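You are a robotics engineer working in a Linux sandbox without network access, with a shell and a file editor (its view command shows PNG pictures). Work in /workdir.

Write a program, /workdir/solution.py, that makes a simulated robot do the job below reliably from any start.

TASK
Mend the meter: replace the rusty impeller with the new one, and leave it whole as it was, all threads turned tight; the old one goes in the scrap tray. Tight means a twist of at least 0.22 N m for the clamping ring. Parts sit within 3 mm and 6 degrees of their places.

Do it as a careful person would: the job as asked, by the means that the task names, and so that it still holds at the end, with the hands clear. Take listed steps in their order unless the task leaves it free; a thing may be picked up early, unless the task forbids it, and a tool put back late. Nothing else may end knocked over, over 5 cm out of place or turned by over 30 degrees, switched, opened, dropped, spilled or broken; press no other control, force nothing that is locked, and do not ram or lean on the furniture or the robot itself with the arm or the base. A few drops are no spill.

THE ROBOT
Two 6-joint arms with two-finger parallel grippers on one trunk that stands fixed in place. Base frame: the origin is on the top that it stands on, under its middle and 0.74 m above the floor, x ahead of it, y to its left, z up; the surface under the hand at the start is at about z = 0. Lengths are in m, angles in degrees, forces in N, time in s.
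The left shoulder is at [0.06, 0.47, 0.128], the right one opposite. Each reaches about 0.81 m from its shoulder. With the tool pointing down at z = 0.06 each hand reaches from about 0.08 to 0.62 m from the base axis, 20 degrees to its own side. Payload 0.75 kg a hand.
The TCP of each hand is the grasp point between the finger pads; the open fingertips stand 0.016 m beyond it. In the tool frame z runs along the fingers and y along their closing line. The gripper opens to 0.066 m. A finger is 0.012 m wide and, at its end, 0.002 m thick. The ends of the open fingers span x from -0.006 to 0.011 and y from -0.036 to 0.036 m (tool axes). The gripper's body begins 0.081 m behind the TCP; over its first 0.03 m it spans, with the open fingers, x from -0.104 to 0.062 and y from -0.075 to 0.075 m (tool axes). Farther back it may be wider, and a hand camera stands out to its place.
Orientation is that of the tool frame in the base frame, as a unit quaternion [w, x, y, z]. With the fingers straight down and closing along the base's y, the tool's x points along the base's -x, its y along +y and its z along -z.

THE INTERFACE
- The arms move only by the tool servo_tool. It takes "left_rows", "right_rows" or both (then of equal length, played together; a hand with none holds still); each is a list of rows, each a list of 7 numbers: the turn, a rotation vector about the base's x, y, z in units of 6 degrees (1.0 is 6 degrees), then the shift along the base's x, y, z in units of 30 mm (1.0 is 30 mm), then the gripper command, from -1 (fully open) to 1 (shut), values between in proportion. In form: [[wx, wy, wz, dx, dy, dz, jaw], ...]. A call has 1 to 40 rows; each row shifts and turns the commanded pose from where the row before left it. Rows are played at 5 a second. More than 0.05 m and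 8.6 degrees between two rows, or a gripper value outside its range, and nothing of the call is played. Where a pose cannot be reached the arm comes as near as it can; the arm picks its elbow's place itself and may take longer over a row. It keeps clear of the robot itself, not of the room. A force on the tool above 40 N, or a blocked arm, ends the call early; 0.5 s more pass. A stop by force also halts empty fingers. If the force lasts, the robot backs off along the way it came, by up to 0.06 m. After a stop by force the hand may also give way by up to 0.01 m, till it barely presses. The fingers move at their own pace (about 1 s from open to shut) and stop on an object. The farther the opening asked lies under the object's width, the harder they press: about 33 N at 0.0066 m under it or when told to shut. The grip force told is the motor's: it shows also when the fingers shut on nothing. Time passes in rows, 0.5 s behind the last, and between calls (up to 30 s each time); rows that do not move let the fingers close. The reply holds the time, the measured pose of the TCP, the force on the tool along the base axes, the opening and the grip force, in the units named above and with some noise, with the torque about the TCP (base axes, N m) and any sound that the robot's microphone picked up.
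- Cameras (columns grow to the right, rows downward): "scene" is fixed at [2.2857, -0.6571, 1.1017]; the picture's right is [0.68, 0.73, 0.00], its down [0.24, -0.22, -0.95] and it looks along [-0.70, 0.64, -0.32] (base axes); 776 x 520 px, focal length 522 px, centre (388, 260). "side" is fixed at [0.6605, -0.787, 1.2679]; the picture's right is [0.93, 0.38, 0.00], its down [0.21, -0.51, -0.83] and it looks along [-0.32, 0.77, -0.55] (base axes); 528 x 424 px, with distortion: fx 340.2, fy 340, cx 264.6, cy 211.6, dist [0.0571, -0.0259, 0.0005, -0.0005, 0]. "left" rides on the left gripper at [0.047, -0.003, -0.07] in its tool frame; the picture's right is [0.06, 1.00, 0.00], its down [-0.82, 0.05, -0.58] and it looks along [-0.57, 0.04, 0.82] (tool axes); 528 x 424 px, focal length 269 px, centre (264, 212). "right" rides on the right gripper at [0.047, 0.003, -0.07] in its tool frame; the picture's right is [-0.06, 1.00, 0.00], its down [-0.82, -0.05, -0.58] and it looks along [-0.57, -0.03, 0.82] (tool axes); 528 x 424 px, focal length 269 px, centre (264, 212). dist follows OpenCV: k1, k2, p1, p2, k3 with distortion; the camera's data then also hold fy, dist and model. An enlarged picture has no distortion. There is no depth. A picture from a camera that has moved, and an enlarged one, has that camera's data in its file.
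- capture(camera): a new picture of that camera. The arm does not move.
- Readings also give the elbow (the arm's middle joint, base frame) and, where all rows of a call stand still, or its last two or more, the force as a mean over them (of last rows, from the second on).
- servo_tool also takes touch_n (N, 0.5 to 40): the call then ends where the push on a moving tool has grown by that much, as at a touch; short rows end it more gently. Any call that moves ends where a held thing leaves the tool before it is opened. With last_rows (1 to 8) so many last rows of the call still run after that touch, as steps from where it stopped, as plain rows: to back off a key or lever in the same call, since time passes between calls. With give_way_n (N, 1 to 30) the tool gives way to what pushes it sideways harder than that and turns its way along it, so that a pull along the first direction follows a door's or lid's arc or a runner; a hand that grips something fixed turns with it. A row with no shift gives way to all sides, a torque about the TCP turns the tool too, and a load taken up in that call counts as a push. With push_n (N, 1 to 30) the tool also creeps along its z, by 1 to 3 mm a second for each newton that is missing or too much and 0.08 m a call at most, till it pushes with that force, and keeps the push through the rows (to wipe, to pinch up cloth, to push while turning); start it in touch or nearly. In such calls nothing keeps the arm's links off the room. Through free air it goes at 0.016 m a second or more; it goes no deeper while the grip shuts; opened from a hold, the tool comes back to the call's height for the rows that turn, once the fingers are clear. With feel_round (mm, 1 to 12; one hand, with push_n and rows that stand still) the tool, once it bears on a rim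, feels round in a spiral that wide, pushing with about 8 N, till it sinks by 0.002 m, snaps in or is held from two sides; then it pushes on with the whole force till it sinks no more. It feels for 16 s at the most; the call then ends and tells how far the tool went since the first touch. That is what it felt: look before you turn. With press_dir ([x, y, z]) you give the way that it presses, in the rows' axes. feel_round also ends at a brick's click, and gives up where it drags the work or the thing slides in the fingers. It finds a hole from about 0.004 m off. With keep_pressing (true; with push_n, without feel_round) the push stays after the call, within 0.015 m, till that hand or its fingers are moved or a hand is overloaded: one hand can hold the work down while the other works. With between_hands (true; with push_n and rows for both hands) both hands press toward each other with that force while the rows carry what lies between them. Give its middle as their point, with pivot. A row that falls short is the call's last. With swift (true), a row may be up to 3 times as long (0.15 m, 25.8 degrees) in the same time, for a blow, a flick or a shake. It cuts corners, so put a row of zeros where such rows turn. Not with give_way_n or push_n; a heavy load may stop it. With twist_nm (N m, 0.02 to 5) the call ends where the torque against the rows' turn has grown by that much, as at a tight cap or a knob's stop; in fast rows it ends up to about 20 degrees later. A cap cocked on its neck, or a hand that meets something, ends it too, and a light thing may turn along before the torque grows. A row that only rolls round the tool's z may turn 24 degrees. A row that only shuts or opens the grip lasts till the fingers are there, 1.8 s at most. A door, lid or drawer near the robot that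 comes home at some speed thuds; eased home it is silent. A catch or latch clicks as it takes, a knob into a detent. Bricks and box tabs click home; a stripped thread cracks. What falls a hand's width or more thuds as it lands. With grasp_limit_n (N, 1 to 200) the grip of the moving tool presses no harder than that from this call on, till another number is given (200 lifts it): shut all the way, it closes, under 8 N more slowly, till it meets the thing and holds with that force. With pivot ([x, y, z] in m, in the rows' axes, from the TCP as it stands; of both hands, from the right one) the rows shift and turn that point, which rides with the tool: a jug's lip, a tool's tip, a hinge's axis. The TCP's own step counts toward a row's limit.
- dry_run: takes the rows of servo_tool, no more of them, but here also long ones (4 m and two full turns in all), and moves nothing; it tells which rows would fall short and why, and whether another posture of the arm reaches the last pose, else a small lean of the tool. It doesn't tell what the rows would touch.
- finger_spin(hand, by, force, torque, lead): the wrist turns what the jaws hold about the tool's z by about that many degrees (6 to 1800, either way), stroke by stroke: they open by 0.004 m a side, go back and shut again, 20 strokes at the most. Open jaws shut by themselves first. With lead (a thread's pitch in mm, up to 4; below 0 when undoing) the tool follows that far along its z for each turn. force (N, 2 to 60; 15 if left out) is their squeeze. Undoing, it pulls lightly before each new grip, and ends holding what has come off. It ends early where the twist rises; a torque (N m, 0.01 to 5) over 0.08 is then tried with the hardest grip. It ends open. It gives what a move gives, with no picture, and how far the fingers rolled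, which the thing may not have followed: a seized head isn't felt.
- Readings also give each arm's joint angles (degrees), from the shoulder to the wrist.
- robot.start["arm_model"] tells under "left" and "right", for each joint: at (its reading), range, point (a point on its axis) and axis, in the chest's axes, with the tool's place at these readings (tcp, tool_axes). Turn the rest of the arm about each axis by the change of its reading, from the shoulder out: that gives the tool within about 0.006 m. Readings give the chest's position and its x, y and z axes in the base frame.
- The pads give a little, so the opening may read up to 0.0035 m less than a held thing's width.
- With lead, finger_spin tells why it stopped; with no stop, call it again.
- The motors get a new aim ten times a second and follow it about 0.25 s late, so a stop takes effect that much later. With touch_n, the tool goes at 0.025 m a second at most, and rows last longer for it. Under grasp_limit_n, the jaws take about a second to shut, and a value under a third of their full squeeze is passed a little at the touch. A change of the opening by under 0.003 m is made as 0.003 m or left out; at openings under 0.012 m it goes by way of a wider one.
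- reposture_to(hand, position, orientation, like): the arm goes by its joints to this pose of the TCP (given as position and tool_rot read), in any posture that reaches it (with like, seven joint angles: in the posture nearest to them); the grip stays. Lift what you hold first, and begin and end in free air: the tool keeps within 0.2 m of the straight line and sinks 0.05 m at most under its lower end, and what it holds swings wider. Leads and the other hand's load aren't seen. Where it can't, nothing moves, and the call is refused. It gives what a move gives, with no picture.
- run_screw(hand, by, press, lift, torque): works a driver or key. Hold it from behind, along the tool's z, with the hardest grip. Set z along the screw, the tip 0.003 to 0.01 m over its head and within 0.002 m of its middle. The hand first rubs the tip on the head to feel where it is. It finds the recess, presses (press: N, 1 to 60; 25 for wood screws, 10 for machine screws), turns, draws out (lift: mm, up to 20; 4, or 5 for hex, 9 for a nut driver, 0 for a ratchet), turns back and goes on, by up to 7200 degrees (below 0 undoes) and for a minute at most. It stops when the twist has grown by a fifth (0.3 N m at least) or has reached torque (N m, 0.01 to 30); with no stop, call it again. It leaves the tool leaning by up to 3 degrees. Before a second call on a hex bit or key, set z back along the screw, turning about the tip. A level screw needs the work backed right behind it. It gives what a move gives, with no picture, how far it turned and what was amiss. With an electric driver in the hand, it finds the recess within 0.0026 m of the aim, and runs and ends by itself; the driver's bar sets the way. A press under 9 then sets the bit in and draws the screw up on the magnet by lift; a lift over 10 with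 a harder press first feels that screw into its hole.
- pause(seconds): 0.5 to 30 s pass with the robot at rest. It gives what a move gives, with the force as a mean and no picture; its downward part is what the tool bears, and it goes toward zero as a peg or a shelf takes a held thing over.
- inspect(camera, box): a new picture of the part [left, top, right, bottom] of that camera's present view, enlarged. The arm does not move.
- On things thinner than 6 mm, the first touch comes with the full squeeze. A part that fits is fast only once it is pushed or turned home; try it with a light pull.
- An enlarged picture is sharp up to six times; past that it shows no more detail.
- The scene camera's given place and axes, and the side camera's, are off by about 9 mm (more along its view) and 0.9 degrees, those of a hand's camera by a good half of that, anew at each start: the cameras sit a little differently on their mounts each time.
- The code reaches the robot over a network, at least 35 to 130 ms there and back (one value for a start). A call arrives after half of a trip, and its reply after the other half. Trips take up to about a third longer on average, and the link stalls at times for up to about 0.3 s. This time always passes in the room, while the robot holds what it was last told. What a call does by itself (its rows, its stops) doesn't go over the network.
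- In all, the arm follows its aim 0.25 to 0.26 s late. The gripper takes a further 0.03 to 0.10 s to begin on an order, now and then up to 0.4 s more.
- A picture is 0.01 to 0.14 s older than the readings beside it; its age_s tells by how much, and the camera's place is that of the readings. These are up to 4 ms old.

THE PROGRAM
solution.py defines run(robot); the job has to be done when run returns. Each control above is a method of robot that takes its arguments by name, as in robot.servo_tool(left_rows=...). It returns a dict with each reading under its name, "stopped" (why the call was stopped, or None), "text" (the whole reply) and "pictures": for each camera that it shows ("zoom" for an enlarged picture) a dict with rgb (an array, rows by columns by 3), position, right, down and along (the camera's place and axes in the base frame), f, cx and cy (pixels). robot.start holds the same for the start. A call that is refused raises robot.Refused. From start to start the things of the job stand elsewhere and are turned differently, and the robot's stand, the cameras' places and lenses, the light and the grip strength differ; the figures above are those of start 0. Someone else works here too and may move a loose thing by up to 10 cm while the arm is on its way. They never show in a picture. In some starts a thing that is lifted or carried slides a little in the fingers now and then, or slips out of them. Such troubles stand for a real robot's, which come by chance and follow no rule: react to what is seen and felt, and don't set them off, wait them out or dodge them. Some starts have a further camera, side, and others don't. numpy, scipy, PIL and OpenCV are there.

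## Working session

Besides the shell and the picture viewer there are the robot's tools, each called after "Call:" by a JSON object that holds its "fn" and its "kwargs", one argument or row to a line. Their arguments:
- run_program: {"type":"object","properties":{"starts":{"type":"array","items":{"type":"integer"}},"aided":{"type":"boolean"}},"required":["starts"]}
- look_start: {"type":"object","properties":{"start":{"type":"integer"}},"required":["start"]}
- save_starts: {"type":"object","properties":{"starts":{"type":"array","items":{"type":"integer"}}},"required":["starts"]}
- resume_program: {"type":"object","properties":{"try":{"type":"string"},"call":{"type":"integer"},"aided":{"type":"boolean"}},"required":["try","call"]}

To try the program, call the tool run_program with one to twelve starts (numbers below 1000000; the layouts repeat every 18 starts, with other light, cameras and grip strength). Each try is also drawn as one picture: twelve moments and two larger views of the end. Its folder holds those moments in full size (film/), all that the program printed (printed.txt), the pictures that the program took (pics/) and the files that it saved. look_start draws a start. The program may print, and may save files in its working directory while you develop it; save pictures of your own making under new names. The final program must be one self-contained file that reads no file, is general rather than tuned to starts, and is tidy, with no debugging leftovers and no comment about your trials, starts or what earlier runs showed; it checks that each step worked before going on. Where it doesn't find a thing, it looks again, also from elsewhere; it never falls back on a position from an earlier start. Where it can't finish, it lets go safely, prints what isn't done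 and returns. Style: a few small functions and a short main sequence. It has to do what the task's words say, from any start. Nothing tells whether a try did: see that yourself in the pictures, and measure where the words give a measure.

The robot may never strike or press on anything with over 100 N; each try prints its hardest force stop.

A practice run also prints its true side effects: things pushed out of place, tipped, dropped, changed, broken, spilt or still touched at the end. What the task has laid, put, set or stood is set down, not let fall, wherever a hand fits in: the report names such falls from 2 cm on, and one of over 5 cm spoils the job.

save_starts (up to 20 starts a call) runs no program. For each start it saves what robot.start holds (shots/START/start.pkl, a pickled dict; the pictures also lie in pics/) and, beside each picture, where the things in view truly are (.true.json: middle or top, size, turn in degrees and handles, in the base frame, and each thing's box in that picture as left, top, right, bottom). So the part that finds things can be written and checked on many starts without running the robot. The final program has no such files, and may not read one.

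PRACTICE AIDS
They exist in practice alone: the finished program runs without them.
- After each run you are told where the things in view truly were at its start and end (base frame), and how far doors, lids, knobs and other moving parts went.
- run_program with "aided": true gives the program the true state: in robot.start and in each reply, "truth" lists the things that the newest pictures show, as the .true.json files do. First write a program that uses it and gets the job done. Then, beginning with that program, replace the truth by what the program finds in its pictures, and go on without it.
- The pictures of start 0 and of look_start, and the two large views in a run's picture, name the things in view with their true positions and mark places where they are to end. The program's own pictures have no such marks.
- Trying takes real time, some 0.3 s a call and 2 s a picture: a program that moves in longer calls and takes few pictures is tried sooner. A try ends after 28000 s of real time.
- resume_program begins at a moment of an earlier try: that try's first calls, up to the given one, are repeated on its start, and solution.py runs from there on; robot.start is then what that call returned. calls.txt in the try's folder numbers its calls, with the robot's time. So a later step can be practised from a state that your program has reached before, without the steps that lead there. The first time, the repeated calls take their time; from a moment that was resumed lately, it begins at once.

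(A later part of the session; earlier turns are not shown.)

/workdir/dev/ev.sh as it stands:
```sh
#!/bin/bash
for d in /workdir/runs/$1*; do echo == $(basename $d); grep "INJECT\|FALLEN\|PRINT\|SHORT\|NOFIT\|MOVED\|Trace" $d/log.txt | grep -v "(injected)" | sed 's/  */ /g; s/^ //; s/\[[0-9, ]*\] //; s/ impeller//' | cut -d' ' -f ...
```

```bash
cd /workdir; cp dev/core.py dev/sol_055.py; rm -rf dev/src_055; cp -r src dev/src_055; python3 dev/sm.py 055 | cut -c1-175; dev/ev.sh 055_start176
```

```text
== 055_start167  cpu 116 rss 407
   refit new |  278 432.8 FIT new impeller pic 278 [0.33 0.33 0.33 0.35] step [-0.4 -0.9 3.2 0. 0. 0. ] err [ 4.2 -6.2 2.2] tilt 0.2/0 yaw 61/90.0
   refit new |  282 438.0 FIT new impeller pic 282 [0.34 0.35 0.34 0.41] step [ -4.3 -7. -15.5 19. -11. -0. ] err [ 4.2 -4.2 -11.2] tilt 21.8/0 yaw 60/89.0
   refit new |  286 444.2 ** TILTED new impeller [0.175, -0.099, 0.082] 22
   refit new |  286 444.2 FIT new impeller pic 286 [0.13 0.43 0.15 0.41] step [ -0.1 -0. -0.5 20.1 -11.4 -0.1] err [ 3. -7.7 -11.3] tilt 1.0/22 yaw 60/92.0
   slide refit new  289
   refit new |  290 449.7 FIT new impeller pic 290 [0.1 0.42 0.15 0.4 ] step [ -0.5 -0.7 0.9 18.7 -11.7 0. ] err [ 2.8 -8.4 -10.8] tilt 0.3/26 yaw 58/91.0
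   slide refit new  293
   refit new |  294 455.2 FIT new impeller pic 294 [0.1 0.41 0.35 0.41] step [ -0. -0.2 1.1 18.1 -12.3 -0.1] err [ 2.4 -7.5 -10.2] tilt 0.8/26 yaw 56/90.0
   slide refit new  297
   refit new |  298 460.6 FIT new impeller pic 298 [0.09 0.39 0.35 0.4 ] step [ -0.3 -0.1 0.8 17.3 -12.7 0.1] err [ 2.1 -8. -9.5] tilt 0.2/28 yaw 54/90.0
   slide refit new  301
   refit new |  302 466.3 FIT new impeller pic 302 [0.14 0.37 0.13 0.38] step [ -0.4 -0.7 -0.2 16.7 -13.2 0. ] err [ 1.9 -7.7 -9.7] tilt 0.4/31 yaw 52/91.0
   slide refit new  305
   refit new |  305 472.0 XX Mishap the new impeller does not go into its seat
   refit new |  309 476.3 ** TILTED new impeller [0.179, -0.094, 0.128] 14
   refit new |  309 476.3 NOFIT new impeller pic 309 [0.08 0.27 0.05 0.27] step ([ 177.9 -106.4 146.2] y50 t20.5) TRUE [0.179, -0.094, 0.128] tilt 14
   refit new |  313 481.4 FIT new impeller pic 313 [0.05 0.26 0.04 0.4 ] step [ 2.5 4.7 6.7 18.6 -15.4 -0.1] err [ 2.4 -6.4 -2.2] tilt 2.9/15 yaw 50/87.0
   refit new |  319 489.5 ** TILTED new impeller [0.176, -0.1, 0.081] 25
   refit new |  319 489.5 FIT new impeller pic 319 [0.04 0.4 0.37 0.39] step [ -1.4 -1.3 -2.9 16.1 -14.6 -0.1] err [ 1.9 -7.2 -5.7] tilt 1.7/25 yaw 48/87.0
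   slide refit new  322
   refit new |  323 494.9 ** TILTED new impeller [0.178, -0.099, 0.078] 31
   refit new |  323 494.9 FIT new impeller pic 323 [0.05 0.42 0.38 0.39] step [ -1.5 -1.3 -0.4 16.1 -16. -0.1] err [ 1.6 -7.2 -7.2] tilt 1.9/31 yaw 45/86.0
   slide refit new  326
   refit new |  327 500.3 ** TILTED new impeller [0.179, -0.098, 0.074] 39
   refit new |  327 500.3 FIT new impeller pic 327 [0.11 0.39 0.26 0.38] step [ -1. -0.8 -0.4 14.6 -15.8 -0.3] err [ 1.1 -7.7 -8.9] tilt 0.8/39 yaw 43/87.0
   slide refit new  330
   refit new |  331 506.2 FIT new impeller pic 331 [0.1 0.38 0.1 0.37] step [ 0. 0.1 -1.7 14.1 -16.4 0.1] err [ 0.9 -7.6 -11.1] tilt 0.5/39 yaw 41/87.0
   slide refit new  334
   refit new |  335 511.9 FIT new impeller pic 335 [0.06 0.41 0.09 0.4 ] step [ 0.7 0.5 -1. 14. -17.8 -0.1] err [ 1. -7.9 -12. ] tilt 1.3/37 yaw 38/85.0
   slide refit new  338
   refit new |  338 517.6 XX Mishap the new impeller does not go into its seat
   refit new |  342 521.9 ** TILTED new impeller [0.184, -0.095, 0.128] 16
   refit new |  342 521.9 FIT new impeller pic 342 [0.16 0.08 0.18 0.32] step [ 6.2 4.9 -3.1 10.4 -14.2 0.2] err [ -0.3 -9. -12.9] tilt 3.9/16 yaw 36/81.0
   refit new |  346 527.2 FIT new impeller pic 346 [0.05 0.35 0.36 0.48] step [ 8.6 5.7 14. 2.7 -3.8 0. ] err [ 4.5 -5.4 0.9] tilt 12.9/12 yaw 35/79.0
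   twist (0.19, 0.79) maxFz 16.1 unlocated 0
== 055_start168  cpu 83 rss 375
   twist (0.14, 0.77) maxFz 10.4 unlocated 0
== 055_start169  cpu 83 rss 375
   twist (0.14, 0.65) maxFz 12.1 unlocated 0
== 055_start170  cpu 89 rss 375
   twist (0.15, 0.88) maxFz 11.2 unlocated 2
== 055_start171  cpu 103 rss 406
   refit new |  224 347.8 ** MOVED new impeller [0.025, -0.224, 0.025] [0.006, -0.214, 0.025] -89.0 -90.0
   refit new |  229 352.7 ** MOVED new impeller [0.006, -0.214, 0.025] [-0.023, -0.198, 0.025] -90.0 -91.0
   refit new |  229 352.7 NOFIT new impeller pic 229 [0.03 0.04] step ([ 20.7 -218.6 52. ] y-0 t0.0) TRUE [-0.023, -0.198, 0.025] tilt 0
   refit new |  229 352.7 XX Mishap the new impeller is not where it was
   twist (0.15, 0.61) maxFz 9.9 unlocated 0
== 055_start172  cpu 83 rss 406
   twist (0.2, 0.7) maxFz 11.4 unlocated 0
== 055_start173  cpu 99 rss 384
   refit new |  283 424.3 FIT new impeller pic 283 [0.22 0.31 0.29 0.33] step [ 2. 2. 4.1 -5.2 5.3 -0. ] err [-6. -2.4 5. ] tilt 7.4/0 yaw 44/20.0
   refit new |  288 430.9 FIT new impeller pic 288 [0.25 0.37 0.31 0.35] step [ 0.3 0.4 -0.2 -6. 6. 0. ] err [-6. -3. 5.3] tilt 1.0/6 yaw 45/20.0
   slide refit new  291
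   refit new |  292 436.1 FIT new impeller pic 292 [0.27 0.37 0.34 0.37] step [-0.6 -0.5 0.8 -5.8 5.9 -0. ] err [-6.3 -3.5 5.9] tilt 0.4/7 yaw 44/19.0
   slide refit new  295
   refit new |  296 441.7 FIT new impeller pic 296 [0.31 0.48 0.37 0.48] step [-1.8 -1.5 -2.2 -4.1 4.2 0. ] err [-5.8 -3.5 3.7] tilt 2.9/3 yaw 44/20.0
   slide refit new  299
   refit new |  300 446.9 FIT new impeller pic 300 [0.29 0.45 0.36 0.47] step [ 0.1 0. -0. -4.1 4.3 -0. ] err [-6.1 -4.1 3.5] tilt 0.3/1 yaw 44/19.0
   slide refit new  307
   refit new |  308 456.3 FIT new impeller pic 308 [0.3 0.41 0.32 0.41] step [ -0.3 -0.3 -2.7 14. -14.8 -0.1] err [2.3 5.2 3.9] tilt 26.8/2 yaw 44/20.0
   twist (0.12, 0.76) maxFz 20.9 unlocated 0
== 055_start174  cpu 84 rss 363
   twist (0.17, 0.4) maxFz 12.1 unlocated 0
== 055_start175  cpu 85 rss 366
   twist (0.21, 0.65) maxFz 9.2 unlocated 0
== 055_start176  cpu 199 rss 512
   lay_aside register |  79 113.8 !! stopped in row 6 (right hand): the held thing left the tool; the commanded pose is now the measured one | heard None
   lay_aside register |  79 113.8 XX Mishap stopped in row 6 (right hand): the held thing left the tool
   lay_aside register |  175 323.5 XX Mishap the register has been turned
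   twist (0.2, 0.83) maxFz 12.4 unlocated 0
== 055_start177  cpu 113 rss 406
   refit new |  234 374.6 ** MOVED new impeller [0.095, 0.03, 0.025] [0.095, 0.02, 0.025] -147.0 -145.0
   refit new |  238 379.2 ** MOVED new impeller [0.095, 0.02, 0.025] [0.094, -0.05, 0.025] -145.0 -139.0
   refit new |  238 379.2 NOFIT new impeller pic 238 [0.02 0.03] step ([94.5 24.6 52. ] y-0 t0.0) TRUE [0.094, -0.05, 0.025] tilt 0
   refit new |  238 379.2 XX Mishap the new impeller is not where it was
   twist (0.16, 0.59) maxFz 10.6 unlocated 0
== 055_start178  cpu 103 rss 409
   refit new |  231 361.9 ** MOVED new impeller [0.039, -0.191, 0.025] [0.037, -0.26, 0.025] 97.0 82.0
   refit new |  231 361.9 NOFIT new impeller pic 231 [0.02 0.03] step ([ 41. -185.6 52. ] y-0 t0.0) TRUE [0.037, -0.26, 0.025] tilt 0
   refit new |  231 361.9 XX Mishap the new impeller is not where it was
   twist (0.17, 0.69) maxFz 9.4 unlocated 0
== 055_start176
79 PRINT Trying again: stopped in row 6 (right hand): the held thing left the tool
94 NOFALLEN register [ 107.4 -244.6 74. ] [0.12 0.13 0.23] TRUE [0.241, -0.01, 0.013] tilt 0
94 NOFALLEN register [ 107.4 -244.6 84. ] [0.24 0.23 0.24] TRUE [0.241, -0.01, 0.013] tilt 0
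94 NOFALLEN register [ 153.6 -290.4 45. ] [0.23 0.13 0.22] TRUE [0.241, -0.01, 0.013] tilt 0
94 NOFALLEN register [ 61.3 -198.9 45. ] [0.17 0.12 0.12] TRUE [0.241, -0.01, 0.013] tilt 0
119 NOFALLEN register [ 132. -111. 0.] [0.16 0.1 0.14] TRUE [0.241, -0.01, 0.013] tilt 0
133 NOFALLEN register [ 315. -225. 0.] [0.06 0.04 0.24] TRUE [0.241, -0.01, 0.013] tilt 0
170 FALLEN register [231. -18. 0.] [0.3 0.4 0.69] TRUE [0.241, -0.01, 0.013] tilt 0 err [-4.5 -1.2 1.5] tilt 3 foot 0
175 PRINT Trying again: the register has been turned
205 FALLEN register [234. -18. 0.] [0.28 0.4 0.7 ] TRUE [0.241, -0.01, 0.013] tilt 0 err [-4.2 -1. 1. ] tilt 2 foot 0
584 PRINT The meter is mended.
```

```bash
cd /workdir && ls && ls dev src runs | head -120 && wc -l src/*.py
```

```text
ck
dev
my
pics
runs
shots
solution.py
src
src_v1
start0
dev:
__pycache__
an1.py
an2.py
bench.py
build.py
core.py
data.py
dl.py
drops.py
ed.py
ev.py
ev.sh
exp.py
faults.py
fv.py
fv2.py
harness.py
lab.py
lg.sh
lib0.py
mont.py
patchck.py
pf1.py
pf2.py
plot.py
replay.py
ringz.py
sfm.py
sm.py
sol_042.py
sol_055.py
src_042
src_055
st1.py
sv1.py
sv2.py
t.py
t1.py
t2.py
t3.py
t4.py
t5.py
wrapper.py

runs:
020_start1
020_start10
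020_start12
020_start13
020_start15
020_start17
020_start2
020_start5
020_start7
021_start0
022_start0
023_start0
023_start5
024_start1
024_start2
024_start3
024_start4
024_start6
024_start7
024_start8
024_start9
025_start7
026_start7
027_start7
028_start7
029_start7
030_start4
031_start10
031_start11
031_start12
031_start13
031_start14
031_start15
031_start16
031_start17
032_start17
033_start100
033_start101
033_start102
033_start103
033_start104
033_start105
033_start106
033_start107
033_start108
033_start109
034_start200
034_start201
034_start202
035_start110
035_start111
035_start112
035_start113
035_start114
035_start115
035_start116
035_start117
035_start118
035_start201
036_start116
037_start116
038_start119
038_start120
038_start121
038_start122
038_start123
038_start124
038_start125
038_start126
038_start127
038_start128
038_start129
038_start130
039_start132
  104 src/10_geometry.py
   57 src/20_view.py
   71 src/25_fingers.py
  157 src/30_bench.py
  201 src/35_parts.py
  246 src/40_arm.py
  301 src/50_survey.py
  215 src/60_handling.py
  102 src/65_fallen.py
  130 src/70_main.py
 1584 total
```

```bash
cd /workdir && cat src/10_geometry.py src/20_view.py src/25_fingers.py
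```

```text
"""Mend the water meter: swap its rusty impeller for the new one.

The hand cameras are calibrated on the fingers and located on the grain of the
bench, which tells where each hand truly is. The meter is taken apart onto free
bench, the impellers are swapped, and the parts go back in reverse order. A part
that has been moved or has slipped is sought again and, if need be, stood up.
Lengths are in metres and angles in radians unless a name says otherwise.
"""
import copy
from collections import namedtuple
from functools import lru_cache

import cv2
import numpy as np
from scipy.optimize import least_squares
from scipy.spatial.transform import Rotation

MM = 0.001
DEG = np.pi / 180
UP = np.array([0.0, 0.0, 1.0])


class Trouble(Exception):
    """A step that did not work out."""


class Mishap(Trouble):
    """A grip or a move that went wrong and is worth another try."""


# ------------------------------------------------------------------ geometry

def turn(vector):
    return Rotation.from_rotvec(vector).as_matrix()


def turn_vector(matrix):
    return Rotation.from_matrix(matrix).as_rotvec()


def wrap(angle):
    return (angle + np.pi) % (2 * np.pi) - np.pi


def norm(vector):
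    return np.linalg.norm(vector, axis=-1)


class Pose(namedtuple("Pose", "p R")):
    """A place and the axes there; `a @ b` is b, given in a, seen from outside."""

    def __matmul__(self, other):
        return Pose(self.p + self.R @ other.p, self.R @ other.R)

    def inverse(self):
        return Pose(-self.R.T @ self.p, self.R.T)

    def place(self, points):
        return self.p + np.asarray(points) @ self.R.T

    def nudged(self, step):
        return Pose(self.p + step[:3], turn(step[3:]) @ self.R)

    def step_to(self, other):
        return np.r_[other.p - self.p, turn_vector(other.R @ self.R.T)]

    def raised(self, height):
        return Pose(self.p + height * UP, self.R)

    @property
    def yaw(self):
        return np.arctan2(-self.R[0, 1], self.R[1, 1])

    @property
    def tilt(self):
        return np.arctan2(norm(self.R[:2, 2]), self.R[2, 2])


def upright(xy, z=0.0, yaw=0.0):
    return Pose(np.array([xy[0], xy[1], z]), turn(yaw * UP))


def pointing_down(xy, z, yaw):
    return upright(xy, z, yaw) @ Pose(np.zeros(3), np.diag([-1.0, 1.0, -1.0]))


def leaning(angle):
    """A turn about the y axis: the hand's closing line."""
    return Pose(np.zeros(3), turn([0, angle, 0]))


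def heading(yaw):
    return np.array([np.cos(yaw), np.sin(yaw), 0.0])


def apart(one, other):
    """The level distance between two places, or arrays of them."""
    return norm(np.asarray(one)[..., :2] - np.asarray(other)[..., :2])


def circle(radius, z, count=48):
    angles = np.arange(count) * 2 * np.pi / count
    return np.c_[radius * np.cos(angles), radius * np.sin(angles), np.full(count, z)]


# ------------------------------------------------------------------ pictures

class View:
    """A picture and the pose of the camera that took it."""

    def __init__(self, picture, pose=None):
        self.rgb = picture["rgb"]
        self.f = picture["f"]
        self.centre = np.array([picture["cx"], picture["cy"]]) - 0.5
        axes = np.array([picture["right"], picture["down"], picture["along"]]).T
        self.told = Pose(np.array(picture["position"]), Rotation.from_matrix(axes).as_matrix())
        self.pose = pose or self.told
        self.clear = np.ones(self.rgb.shape[:2], np.uint8)

    def pixels(self, points, pose=None):
        pose = pose or self.pose
        local = (points - pose.p) @ pose.R
        return local[..., :2] / np.maximum(local[..., 2:], 1e-4) * self.f + self.centre

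    def on_plane(self, pixels, z, pose=None):
        pose = pose or self.pose
        pixels = np.atleast_2d(pixels)
        rays = np.c_[(pixels - self.centre) / self.f, np.ones(len(pixels))] @ pose.R.T
        return pose.p + rays * ((z - pose.p[2]) / rays[:, 2:])

    def sample(self, image, points):
        """The image at a grid of 3-D points; zero outside the picture."""
        pixels = np.clip(self.pixels(points), -99, 9999).astype(np.float32)
        return cv2.remap(image, pixels[..., 0], pixels[..., 1], cv2.INTER_LINEAR)

    def edges(self, image, pixels, normals, reach, signed=False):
        """The strongest edge within reach along each normal: its offset and strength."""
        offsets = np.arange(-reach, reach + 0.01, 0.25)
        spots = pixels[:, None] + offsets[:, None] * normals[:, None]
        spots = spots.astype(np.float32)
        slope = np.gradient(cv2.remap(image, spots[..., 0], spots[..., 1], cv2.INTER_CUBIC), 0.25, axis=1)
        slope = slope if signed else norm(slope)
        best = slope.argmax(axis=1)
        inside = (best > 0) & (best < len(offsets) - 1)
        return offsets[best], slope.max(axis=1) * inside


def grid(centre, half, step, z=0.0):
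    """Points of a level square; rows run along y and columns along x."""
    ticks = np.arange(-half, half + step / 2, step)
    x, y = np.meshgrid(centre[0] + ticks, centre[1] + ticks)
    return np.stack([x, y, np.full_like(x, z)], axis=-1)


def blur(image, sigma):
    return cv2.GaussianBlur(image.astype(np.float32), (0, 0), sigma)


def disc(radius):
    return cv2.getStructuringElement(cv2.MORPH_ELLIPSE, (2 * radius + 1,) * 2)


# ------------------------------------------------ the fingers in their camera

FULL_OPENING = 0.066
FINGER_OUTLINE = np.array([[13.2, 12.2, -10.0], [8.35, 0.03, 15.6], [-1.5, -0.27, 15.0], [-23.5, 5.8, -45.0]]) * MM


def finger_points(points, side, opening):
    return (points + [0, opening / 2, 0]) * [1, side, 1]


def finger_edges():
    """The straight edges of the open fingers, each with the side that it is on."""
    return [(side, finger_points(FINGER_OUTLINE[i:i + 2], side, FULL_OPENING)) for side in (-1, 1) for i in range(3)]


def across(side, ends):
    """The way out of a finger in the picture, across the edge between two pixels."""
    along = (ends[1] - ends[0]) / norm(ends[1] - ends[0])
    return side * np.array([-along[1], along[0]])


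def rough_mount(view, image, mount):
    """The shift of the camera, out of a wide lattice, at which the fingers' edges fit best."""
    shifts = np.vstack([grid((0, 0), 0.03, 2 * MM, z).reshape(-1, 3) for z in np.arange(-0.03, 0.031, 2 * MM)])
    slope = np.dstack(np.gradient(blur(np.log(image + 12), 3))[::-1])
    tool, scores = view.pose @ mount.inverse(), 0
    for side, line in finger_edges():
        points = tool.place(np.linspace(*line, 12)[1:-3] - shifts[:, None])
        rises = view.sample(slope, points) @ across(side, view.pixels(line, mount))
        scores = scores + np.tanh(rises / 0.1).mean(axis=1)
    return shifts[scores.argmax()]


def calibrate_mount(views, mount):
    """The camera's pose in the tool frame, from the outline of the open fingers."""
    def misfit(step, found):
        errors = [step / np.repeat([20 * MM, 2 * DEG], 3)]
        for (side, line), spots in zip(finger_edges(), found):
            ends = view.pixels(line, mount.nudged(step))
            errors.append((spots - ends[0]) @ across(side, ends))
        return np.concatenate(errors)

    view = views[0]
    image = blur(np.percentile([each.rgb.mean(axis=2) for each in views], 80, axis=0), 0.7)
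    step = np.r_[rough_mount(view, image, mount), 0, 0, 0]
    for reach in (15, 15, 8, 4, 3):
        found = []
        for side, line in finger_edges():
            ends = view.pixels(line, mount.nudged(step))
            spots = np.linspace(*ends, 24)[4:-4]
            spots = spots[(abs(spots - view.centre) < view.centre - 12).all(axis=1)]
            normals = np.tile(across(side, ends), (len(spots), 1))
            offsets, strength = view.edges(image, spots, normals, reach, signed=True)
            found.append((spots + offsets[:, None] * normals)[strength > 5])
        fit = least_squares(misfit, step, args=(found,), loss="cauchy", f_scale=reach / 6, x_scale=0.01)
        step = fit.x
    if len(fit.fun) < 50 or np.median(abs(fit.fun)) > 0.5:
        raise Trouble("a hand camera does not show its fingers clearly")
    return mount.nudged(step)


def finger_shadow(view, mount, opening):
    """A mask of where the fingers and their carriages stand in the picture."""
    mask = np.zeros(view.rgb.shape[:2], np.uint8)
    carriage = np.array([[-40, 10, -62], [18, 120, -55], [26, 120, -36], [24, 16, -36]]) * MM
    for side in (-1, 1):
        outline = view.pixels(finger_points(np.vstack([FINGER_OUTLINE, carriage]), side, opening), mount)
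        cv2.fillPoly(mask, [outline.round().astype(np.int32)], 1)
    return cv2.dilate(mask, disc(3))
```

```bash
cd /workdir && cat src/30_bench.py src/35_parts.py
```

```text
# ----------------------------------------------------- the bench and its grain

WOOD_TINT = np.array([0.18, -0.33])
BOLTS = np.array([[x, y, 13.7] for x in (-97.5, 97.5) for y in (-37.85, 37.85)]) * MM


def tint_of(rgb):
    """Log brightness, and the log ratios of red and of blue to green."""
    logs = np.log(blur(rgb, 0.8) + 4)
    return logs[..., 1], logs[..., [0, 2]] - logs[..., 1:2]


def wood_tint(views):
    """The commonest tint of what lies bright and close under a camera."""
    tints = []
    for view in views:
        light, tint = (part[:130:4, ::4] for part in tint_of(view.rgb))
        tints.append(tint[light > np.median(light) - 0.1])
    tints = np.vstack(tints)
    counts, red, blue = np.histogram2d(*tints.T, bins=80, range=[[-0.8, 1.2], [-1.3, 0.7]])
    i, j = np.unravel_index(blur(counts, 1).argmax(), counts.shape)
    return tints[norm(tints - [red[i:i + 2].mean(), blue[j:j + 2].mean()]) < 0.08].mean(axis=0)


def balance(view, wood):
    """Give the view brightness and tint relative to the wood, and a mask of the wood."""
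    light, tint = tint_of(view.rgb)
    alike = (norm(tint - wood) < 0.1) & (light > np.log(60))
    level = np.median(light[alike]) if alike.sum() > 2000 else np.log(165)
    view.light, view.tint = light - level, tint - wood + WOOD_TINT
    glare = (view.rgb[..., 0] > 248) & (view.tint[..., 1] < -0.13) & (view.tint[..., 1] > -0.45)
    view.wood = (((norm(tint - wood) < 0.14) | glare) & (view.light > -0.6)).astype(np.uint8)


def grain_features(view):
    """Spots in the grain, as pixels and descriptors, found in a view from straight above."""
    height = view.pose.p[2]
    middle = view.on_plane(view.centre - [0, 20], 0.0)[0]
    points = grid(middle, 1.15 * height, height / 280)
    wood = cv2.erode(cv2.morphologyEx(view.wood & view.clear, cv2.MORPH_OPEN, disc(4)), disc(3))
    mask = view.sample(wood.astype(np.float32), points).round()
    grey = np.log(view.sample(view.rgb.mean(axis=2, dtype=np.float32), points) + 4)
    detail = (grey - blur(grey * mask, 8) / (blur(mask, 8) + 1e-3)) * mask
    image = np.clip(128 + 1300 * detail, 0, 255).astype(np.uint8)
    finder = cv2.SIFT_create(1500, 3, 0.02, 10, 1.6, True)
    spots, descriptors = finder.detectAndCompute(image, cv2.erode(mask.astype(np.uint8), disc(4)))
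    if len(spots) < 12:
        return None
    places = points[0, 0] + np.c_[[spot.pt for spot in spots], np.zeros(len(spots))] * height / 280
    return view.pixels(places), descriptors


def match_grain(one, other, slack):
    """Pixels of the same spots in two views, or None."""
    (pixels, descriptors), (other_pixels, other_descriptors) = one.grain, other.grain
    pairs = cv2.BFMatcher().knnMatch(descriptors, other_descriptors, k=2)
    pairs = np.array([(a.queryIdx, a.trainIdx) for a, b in pairs if a.distance < 0.8 * b.distance], int)
    if len(pairs) < 12:
        return None
    here, there = pixels[pairs[:, 0]], other_pixels[pairs[:, 1]]
    close = norm(one.on_plane(here, 0.0) - other.on_plane(there, 0.0)) < slack
    here, there = here[close], there[close]
    if len(here) < 12:
        return None
    agree = cv2.findHomography(here, there, cv2.RANSAC, 1.2)[1]
    if agree is None or agree.sum() < 12:
        return None
    chosen = np.flatnonzero(agree)
    chosen = chosen[::1 + len(chosen) // 100]
    return here[chosen], there[chosen]


def find_bolts(view, meter, slack):
    """The bolts of the meter's base plate that show clearly, and their pixels."""
    found = []
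    for bolt in BOLTS:
        place = meter.place(bolt)
        points = grid(place, slack + 8 * MM, 0.25 * MM, place[2])
        seen = view.sample(view.clear.astype(np.float32), points) > 0.99
        grey = view.sample(view.rgb.mean(axis=2, dtype=np.float32), points)
        relief = cv2.morphologyEx(grey, cv2.MORPH_TOPHAT, np.ones((45, 45)))
        inner = np.where(norm(points - place) < slack, blur(relief, 8), 0)
        row, column = np.unravel_index(inner.argmax(), inner.shape)
        away = norm(points - points[row, column])
        head, around = away < 2.5 * MM, (away > 5.5 * MM) & (away < 7.5 * MM)
        bright, dark = np.median(grey[head]), np.median(grey[around])
        if not seen[away < 7.5 * MM].all() or bright < 1.5 * dark + 10:
            continue
        blob = grey > (bright + dark) / 2
        if blob[around].mean() < 0.03 and 30 < blob[away < 5.5 * MM].sum() / 16 < 75:
            found.append((bolt, view.pixels(points[blob & (away < 5.5 * MM)].mean(axis=0))))
    return found


def adjust(free, factors):
    """Move the poses of the free things till the factors, (things, misfit), agree."""
    slots = {id(thing): slice(6 * i, 6 * i + 6) for i, thing in enumerate(free)}
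    for step in range(8):
        normal, slope = np.zeros((6 * len(free),) * 2), np.zeros(6 * len(free))
        for things, misfit, robust in factors:
            poses = [thing.pose for thing in things]
            error = misfit(*poses)
            weights = 1 / (1 + (error / max(0.5, 8 / 2 ** step)) ** 2) / 0.3 ** 2 if robust else 1
            moving = [(i, slots[id(thing)]) for i, thing in enumerate(things) if id(thing) in slots]
            rates = [np.array([misfit(*poses[:i], poses[i].nudged(nudge), *poses[i + 1:]) - error
                               for nudge in 1e-6 * np.eye(6)]) / 1e-6 for i, _ in moving]
            for (_, rows), rate in zip(moving, rates):
                slope[rows] += (rate * weights) @ error
                for (_, columns), other in zip(moving, rates):
                    normal[rows, columns] += (rate * weights) @ other.T
        change = np.linalg.solve(normal, -slope)
        for thing in free:
            thing.pose = thing.pose.nudged(change[slots[id(thing)]])


def near(thing, sigmas):
    """A factor that holds a thing near its present pose."""
    start = thing.pose
    return [thing], lambda pose: start.step_to(pose) / sigmas, False


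def grain_factor(one, other, here, there):
    return [one, other], lambda a, b: (other.pixels(one.on_plane(here, 0.0, a), b) - there).ravel(), True


def bolt_factor(view, meter, bolt, pixel):
    return [view, meter], lambda camera, pose: view.pixels(pose.place(bolt), camera) - pixel, True


class Bench:
    """The located views of the bench, and the pose of the meter on it."""

    def __init__(self):
        self.views = []
        self.pose = None

    def link(self, view, slack, count=5):
        """Keep a view; return grain factors between it and the earlier views most like it."""
        def unlike(other):
            spots = [each.on_plane(each.centre - [0, 110], 0.0)[0] for each in (view, other)]
            return apart(*spots) + 0.7 * abs(view.pose.p[2] - other.pose.p[2])

        factors = []
        view.grain = grain_features(view)
        for other in sorted(self.views, key=unlike)[:3 * count] if view.grain else []:
            match = match_grain(view, other, slack)
            if match:
                factors.append(grain_factor(view, other, *match))
            if len(factors) == count:
                break
        if view.grain and (factors or not self.views):
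            self.views.append(view)
        return factors

    def bolt_factors(self, view, slack):
        return [bolt_factor(view, self, *found) for found in find_bolts(view, self.pose, slack)] if self.pose else []


# ------------------------------------------------------------------ the parts

COLOURS = {
    "blue": lambda light, red, blue: (red < -0.12) & (blue > 0.22),
    "red": lambda light, red, blue: (red > 0.5) & (blue > -0.4) & (red + blue > 0.45),
    "white": lambda light, red, blue: (abs(red) < 0.1) & (abs(blue) < 0.15) & (light > -0.45),
    "slate": lambda light, red, blue: (abs(red) < 0.12) & (blue > -0.08) & (blue < 0.25) & (light < -0.15),
    "brass": lambda light, red, blue: blue < -0.17 - 2.3 * abs(red),
    "rust": lambda light, red, blue: (red > 0.33) & (red < 0.8) & (blue > -0.2 - 1.1 * red) & (light < -0.25),
}
THREAD_TURNS = 3


def coloured(view, colour):
    return COLOURS[colour](view.light, view.tint[..., 0], view.tint[..., 1]).astype(np.float32)


def rim(radius, z, count=40, flutes=0.0):
    """Short strokes, as pairs of points, round a circle that may have 30 flutes of some depth."""
    angles = np.arange(count)[:, None] * 2 * np.pi / count + [0, 0.01]
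    radii = radius + flutes * np.cos(30 * angles)
    return np.dstack([radii * np.cos(angles), radii * np.sin(angles), np.full_like(radii, z)])


def vanes():
    """Short strokes along the upper, outer and lower edges of an impeller's seven vanes."""
    one = [[[r, side, 15.5], [r + 1, side, 15.5]] for r in (7, 10, 13, 16) for side in (-0.8, 0.8)]
    one += [[[17.8, -0.5, 15.5], [17.8, 0.5, 15.5]]] * 2
    one += [[[18.2, 0, z], [18.2, 0, z + 1]] for z in (2, 5, 8, 11)]
    one += [[[r, 0, -0.5], [r + 1, 0, -0.5]] for r in (10, 12, 14, 16)]
    return np.vstack([np.array(one) @ turn(k * 2 * np.pi / 7 * UP).T for k in range(7)])


class Part:
    """A round part. Its own origin is the point on its axis where the TCP grips it.

    Sizes are given in mm over the part's foot: `drums` (radius, bottom, top, bore)
    fill it out, `edges` show from above and `underside` from below, and the circle
    `face` has its colour. In the meter its foot goes in at the height `entry` and
    comes to rest at `seat`. On its side it rests at the tilt `lying`, in degrees.
    """

    def __init__(self, name, colour, drums, edges, underside, face, grip, opening, entry, seat, lying, spokes=0):
        self.name, self.colour = name, colour
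        self.drums = (np.array(drums) - [0, grip, grip, 0]) * MM
        self.edges, self.underside = ((np.vstack(strokes) - grip * UP) * MM for strokes in (edges, underside))
        self.face = (circle(*face, 24) - grip * UP) * MM
        self.width = 2 * self.drums[-1, 0]
        self.grip, self.opening, self.lying = grip * MM, opening * MM, lying * DEG
        self.entry, self.seat = (entry + grip) * MM, (seat + grip) * MM
        self.vaned = "impeller" in name
        self.period = 2 * np.pi / spokes if spokes else 0
        self.pose, self.dial, self.turns = None, None, 0

    def shows(self, points, eye):
        """Which of the part's own points its drums leave in sight of an eye."""
        seen = np.ones(len(points), bool)
        for radius, bottom, top, bore in self.drums:
            for z in np.linspace(bottom, top, 6):
                share = (z - points[:, 2:]) / (eye[2] - points[:, 2:])
                out = norm((points + share * (eye - points))[:, :2])
                seen &= (share[:, 0] < 0.004) | (out > radius - 0.1 * MM) | (out < bore)
        return seen

    def fallen(self):
        """The same part as it is handled after a fall: seen from all sides, and gripped by its first drum."""
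        model, waist = copy.copy(self), self.drums[0, 1:3].mean()
        model.drums = self.drums - [0, waist, waist, 0]
        model.edges = np.vstack([self.edges, self.underside]) - waist * UP
        model.face = model.edges[::3, 0] * 0.92
        model.grip, model.width, model.dial = self.grip + waist, 2 * self.drums[:, 0].max(), None
        model.opening = min(model.width + 0.02, FULL_OPENING)
        return model

    def foot(self, pose):
        """The height of the part's lowest point at a pose."""
        return pose.place(self.edges[:, 0])[:, 2].min()

    def resting(self, place, tilt, yaw):
        """The part's pose on top of a place, with its axis tilted toward a yaw."""
        pose = upright(place, 0, yaw) @ leaning(tilt)
        return pose.raised(place[2] - self.foot(pose))


def make_parts():
    """The parts of the meter from the top down, and the new impeller."""
    hood = Part("hood", "blue", drums=[(32.1, 0, 28, 0), (27.4, 28, 54, 0)],
                edges=[rim(27.4, 54), rim(20.6, 54), rim(32.1, 29), rim(32.3, 0)], underside=[rim(29.6, 0)],
                face=(24, 54), grip=50, opening=66, entry=100, seat=50, lying=100)
    register = Part("register", "white", drums=[(23.6, 0, 24, 0)],
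                    edges=[rim(22.5, 26), rim(23.75, 24.5), rim(23.8, 0, 60)], underside=[rim(12.2, 0, 60)],
                    face=(20.5, 26), grip=21, opening=66, entry=84, seat=74, lying=90)
    ring = Part("ring", "brass", drums=[(28.5, 0, 15, 25.5), (28.5, 13.5, 15, 16)],
                edges=[rim(28.2, 15.8, 120, 0.35), rim(16, 16, 120, 0.2), rim(28.7, 1, 60)],
                underside=[rim(26.3, 0, 120, 0.35), rim(16, 13, 60)],
                face=(19.5, 16), grip=19, opening=66, entry=84, seat=58, lying=90, spokes=30)
    plate = Part("plate", "slate", drums=[(21.8, 2, 8.5, 0), (11, 8.5, 25.5, 0)],
                 edges=[rim(10, 27.7), rim(11.4, 25.8), rim(11.5, 8.7), rim(21.8, 9, 60), rim(21.8, 2)],
                 underside=[rim(8, 0)], face=(7, 28), grip=30, opening=44, entry=78, seat=56, lying=122)
    shaft = [[[*spot[:2], z], [*spot[:2], z + 1]] for spot in circle(3.9, 0, 6) for z in (22, 30)]
    impellers = [Part(name, colour, drums=[(3.8, 17, 42, 0), (5.5, 42, 50, 0)],
                      edges=[rim(5.5, 50, 28), rim(5.7, 44.5, 24), rim(5.9, 42.5, 24), rim(3.9, 16, 12), vanes()],
                      underside=[shaft], face=(3, 50), grip=52, opening=32, entry=66, seat=28, lying=107, spokes=7)
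                 for name, colour in (("rusty impeller", "rust"), ("new impeller", "white"))]
    ring.turns = THREAD_TURNS
    return [hood, register, ring, plate, *impellers]


@lru_cache(12)
def slopes(view, sigma):
    """The products of the picture's slopes across and down, summed over its colours."""
    logs = np.log(blur(view.rgb, sigma) + 12) * sigma
    down, across = np.gradient(logs, axis=(0, 1))
    return np.dstack([(across * across).sum(axis=2), (across * down).sum(axis=2), (down * down).sum(axis=2)])


def placed(points, guess, steps):
    """A part's own points at each of many steps from a pose."""
    spins = Rotation.from_rotvec(steps[:, 3:] * [1, 1, 0]) * Rotation.from_rotvec(steps[:, 3:] * UP)
    return guess.place(steps[:, :3])[:, None] + points @ (guess.R @ spins.as_matrix()).transpose(0, 2, 1)


def mean_in_sight(view, points, values):
    clear = view.sample(view.clear, points)
    return (values * clear).sum(axis=1) / np.maximum(clear.sum(axis=1), 0.3 * clear.shape[1])


def edge_match(view, part, guess, steps, sigma):
    """How well the picture's edges follow those of the part, at each of many steps from a pose."""
    edges = part.edges[part.shows(part.edges[:, 0], guess.inverse().place(view.pose.p))]
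    starts = placed(edges[:, 0], guess, steps)
    along = view.pixels(placed(edges[:, 1], guess, steps)) - view.pixels(starts)
    x, y = np.moveaxis(along / (norm(along)[..., None] + 1e-9), -1, 0)
    xx, xy, yy = np.moveaxis(view.sample(slopes(view, sigma), starts), -1, 0)
    across = np.sqrt(abs(y * y * xx - 2 * x * y * xy + x * x * yy))
    lengthwise = np.sqrt(abs(x * x * xx + 2 * x * y * xy + y * y * yy))
    return mean_in_sight(view, starts, (across - lengthwise) / (across + lengthwise + 0.05))


def likeness(view, part, guess, steps, sigma):
    """How well the picture shows the part at each of many steps from a pose: edges, colour."""
    face = placed(part.face, guess, steps)
    colour = view.sample(blur(coloured(view, part.colour), 1.5), face)
    return edge_match(view, part, guess, steps, sigma), mean_in_sight(view, face, colour)


def best_fit(views, part, guess, shift, lean):
    """How much the pictures look like the part at its best pose near a guess, and that pose."""
    spread = np.r_[np.array(shift) * MM, np.array(lean) * DEG, part.period / 2]
    random = np.random.default_rng(0)
    steps, kept = random.uniform(-1, 1, (3000, 6)) * spread, np.zeros((1, 6))
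    for sigma, shrink in (2.5, 0.2), (2.0, 0.12), (1.5, 0.07), (1.0, 0.04), (1.0, 0.02), (1.0, 0.01):
        steps = np.vstack([kept, steps])
        edges, face = np.mean([likeness(view, part, guess, steps, sigma) for view in views], axis=0)
        order = np.argsort(0.01 * norm(steps[:, :5] / (spread[:5] + 1e-9)) ** 2 - edges - 0.3 * face)
        kept = steps[order[:int(4 + 200 * shrink)]]
        steps = kept[random.integers(len(kept), size=1200)] + random.normal(size=(1200, 6)) * spread * shrink
    return edges[order[0]] * min(0.6 + face[order[0]], 1), guess @ Pose(kept[0, :3], turn(kept[0, 3:] * [1, 1, 0]))


def fit_part(view, part, guess, shift, lean=(0, 0)):
    """The part's pose near a guess, or None if the picture does not show it there.

    It is sought within `shift` (mm) along the guess's axes and `lean` (degrees)
    about them; a long shift or a lean counts only where it fits clearly better.
    """
    score, pose = 0, None
    for share in 0.2, 1:
        for slant in sorted({(0, 0), lean}):
            found = best_fit([view], part, guess, share * np.array(shift), slant)
            score, pose = found if found[0] > score + 0.025 else (score, pose)
    if score < 0.28:
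        return None
    return pose if part.dial is None else pose @ upright([0, 0], yaw=dial_turn(read_dial(view, pose), part.dial))


def fit_fallen(views, part, place):
    """The pose, at any tilt, in which a fallen part lies near a place on what bears it, or None."""
    def merit(fit):
        score, pose = fit
        borne = -6 * MM < part.foot(pose) - place[2] < 18 * MM
        return borne * (score + 0.08 * (pose.tilt > 150 * DEG))

    lies = [(0, 0), (np.pi, 0)] + [(part.lying, yaw * DEG) for yaw in range(0, 360, 45)]
    fits = [best_fit(views, part, part.resting(place, *lie), (16, 16, 16), (24, 24)) for lie in lies]
    fits = [best_fit(views, part, pose, (4, 4, 4), (9, 9)) for _, pose in sorted(fits, key=merit)[-3:]]
    best = max(fits, key=merit)
    return best[1] if merit(best) > (0.2 if part.vaned else 0.41) else None


def read_dial(view, pose):
    """The print on the register's dial, ring by ring, as Fourier terms."""
    rings = np.array([circle(radius * MM, 3 * MM, 720) for radius in range(4, 18)])
    return np.fft.rfft(view.sample(view.light, pose.place(rings)))[:, 1:]


def dial_turn(dial, first):
    agreement = np.fft.irfft(np.r_[0, (dial * first.conj()).sum(axis=0)])
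    return wrap(agreement.argmax() * 2 * np.pi / len(agreement))
```

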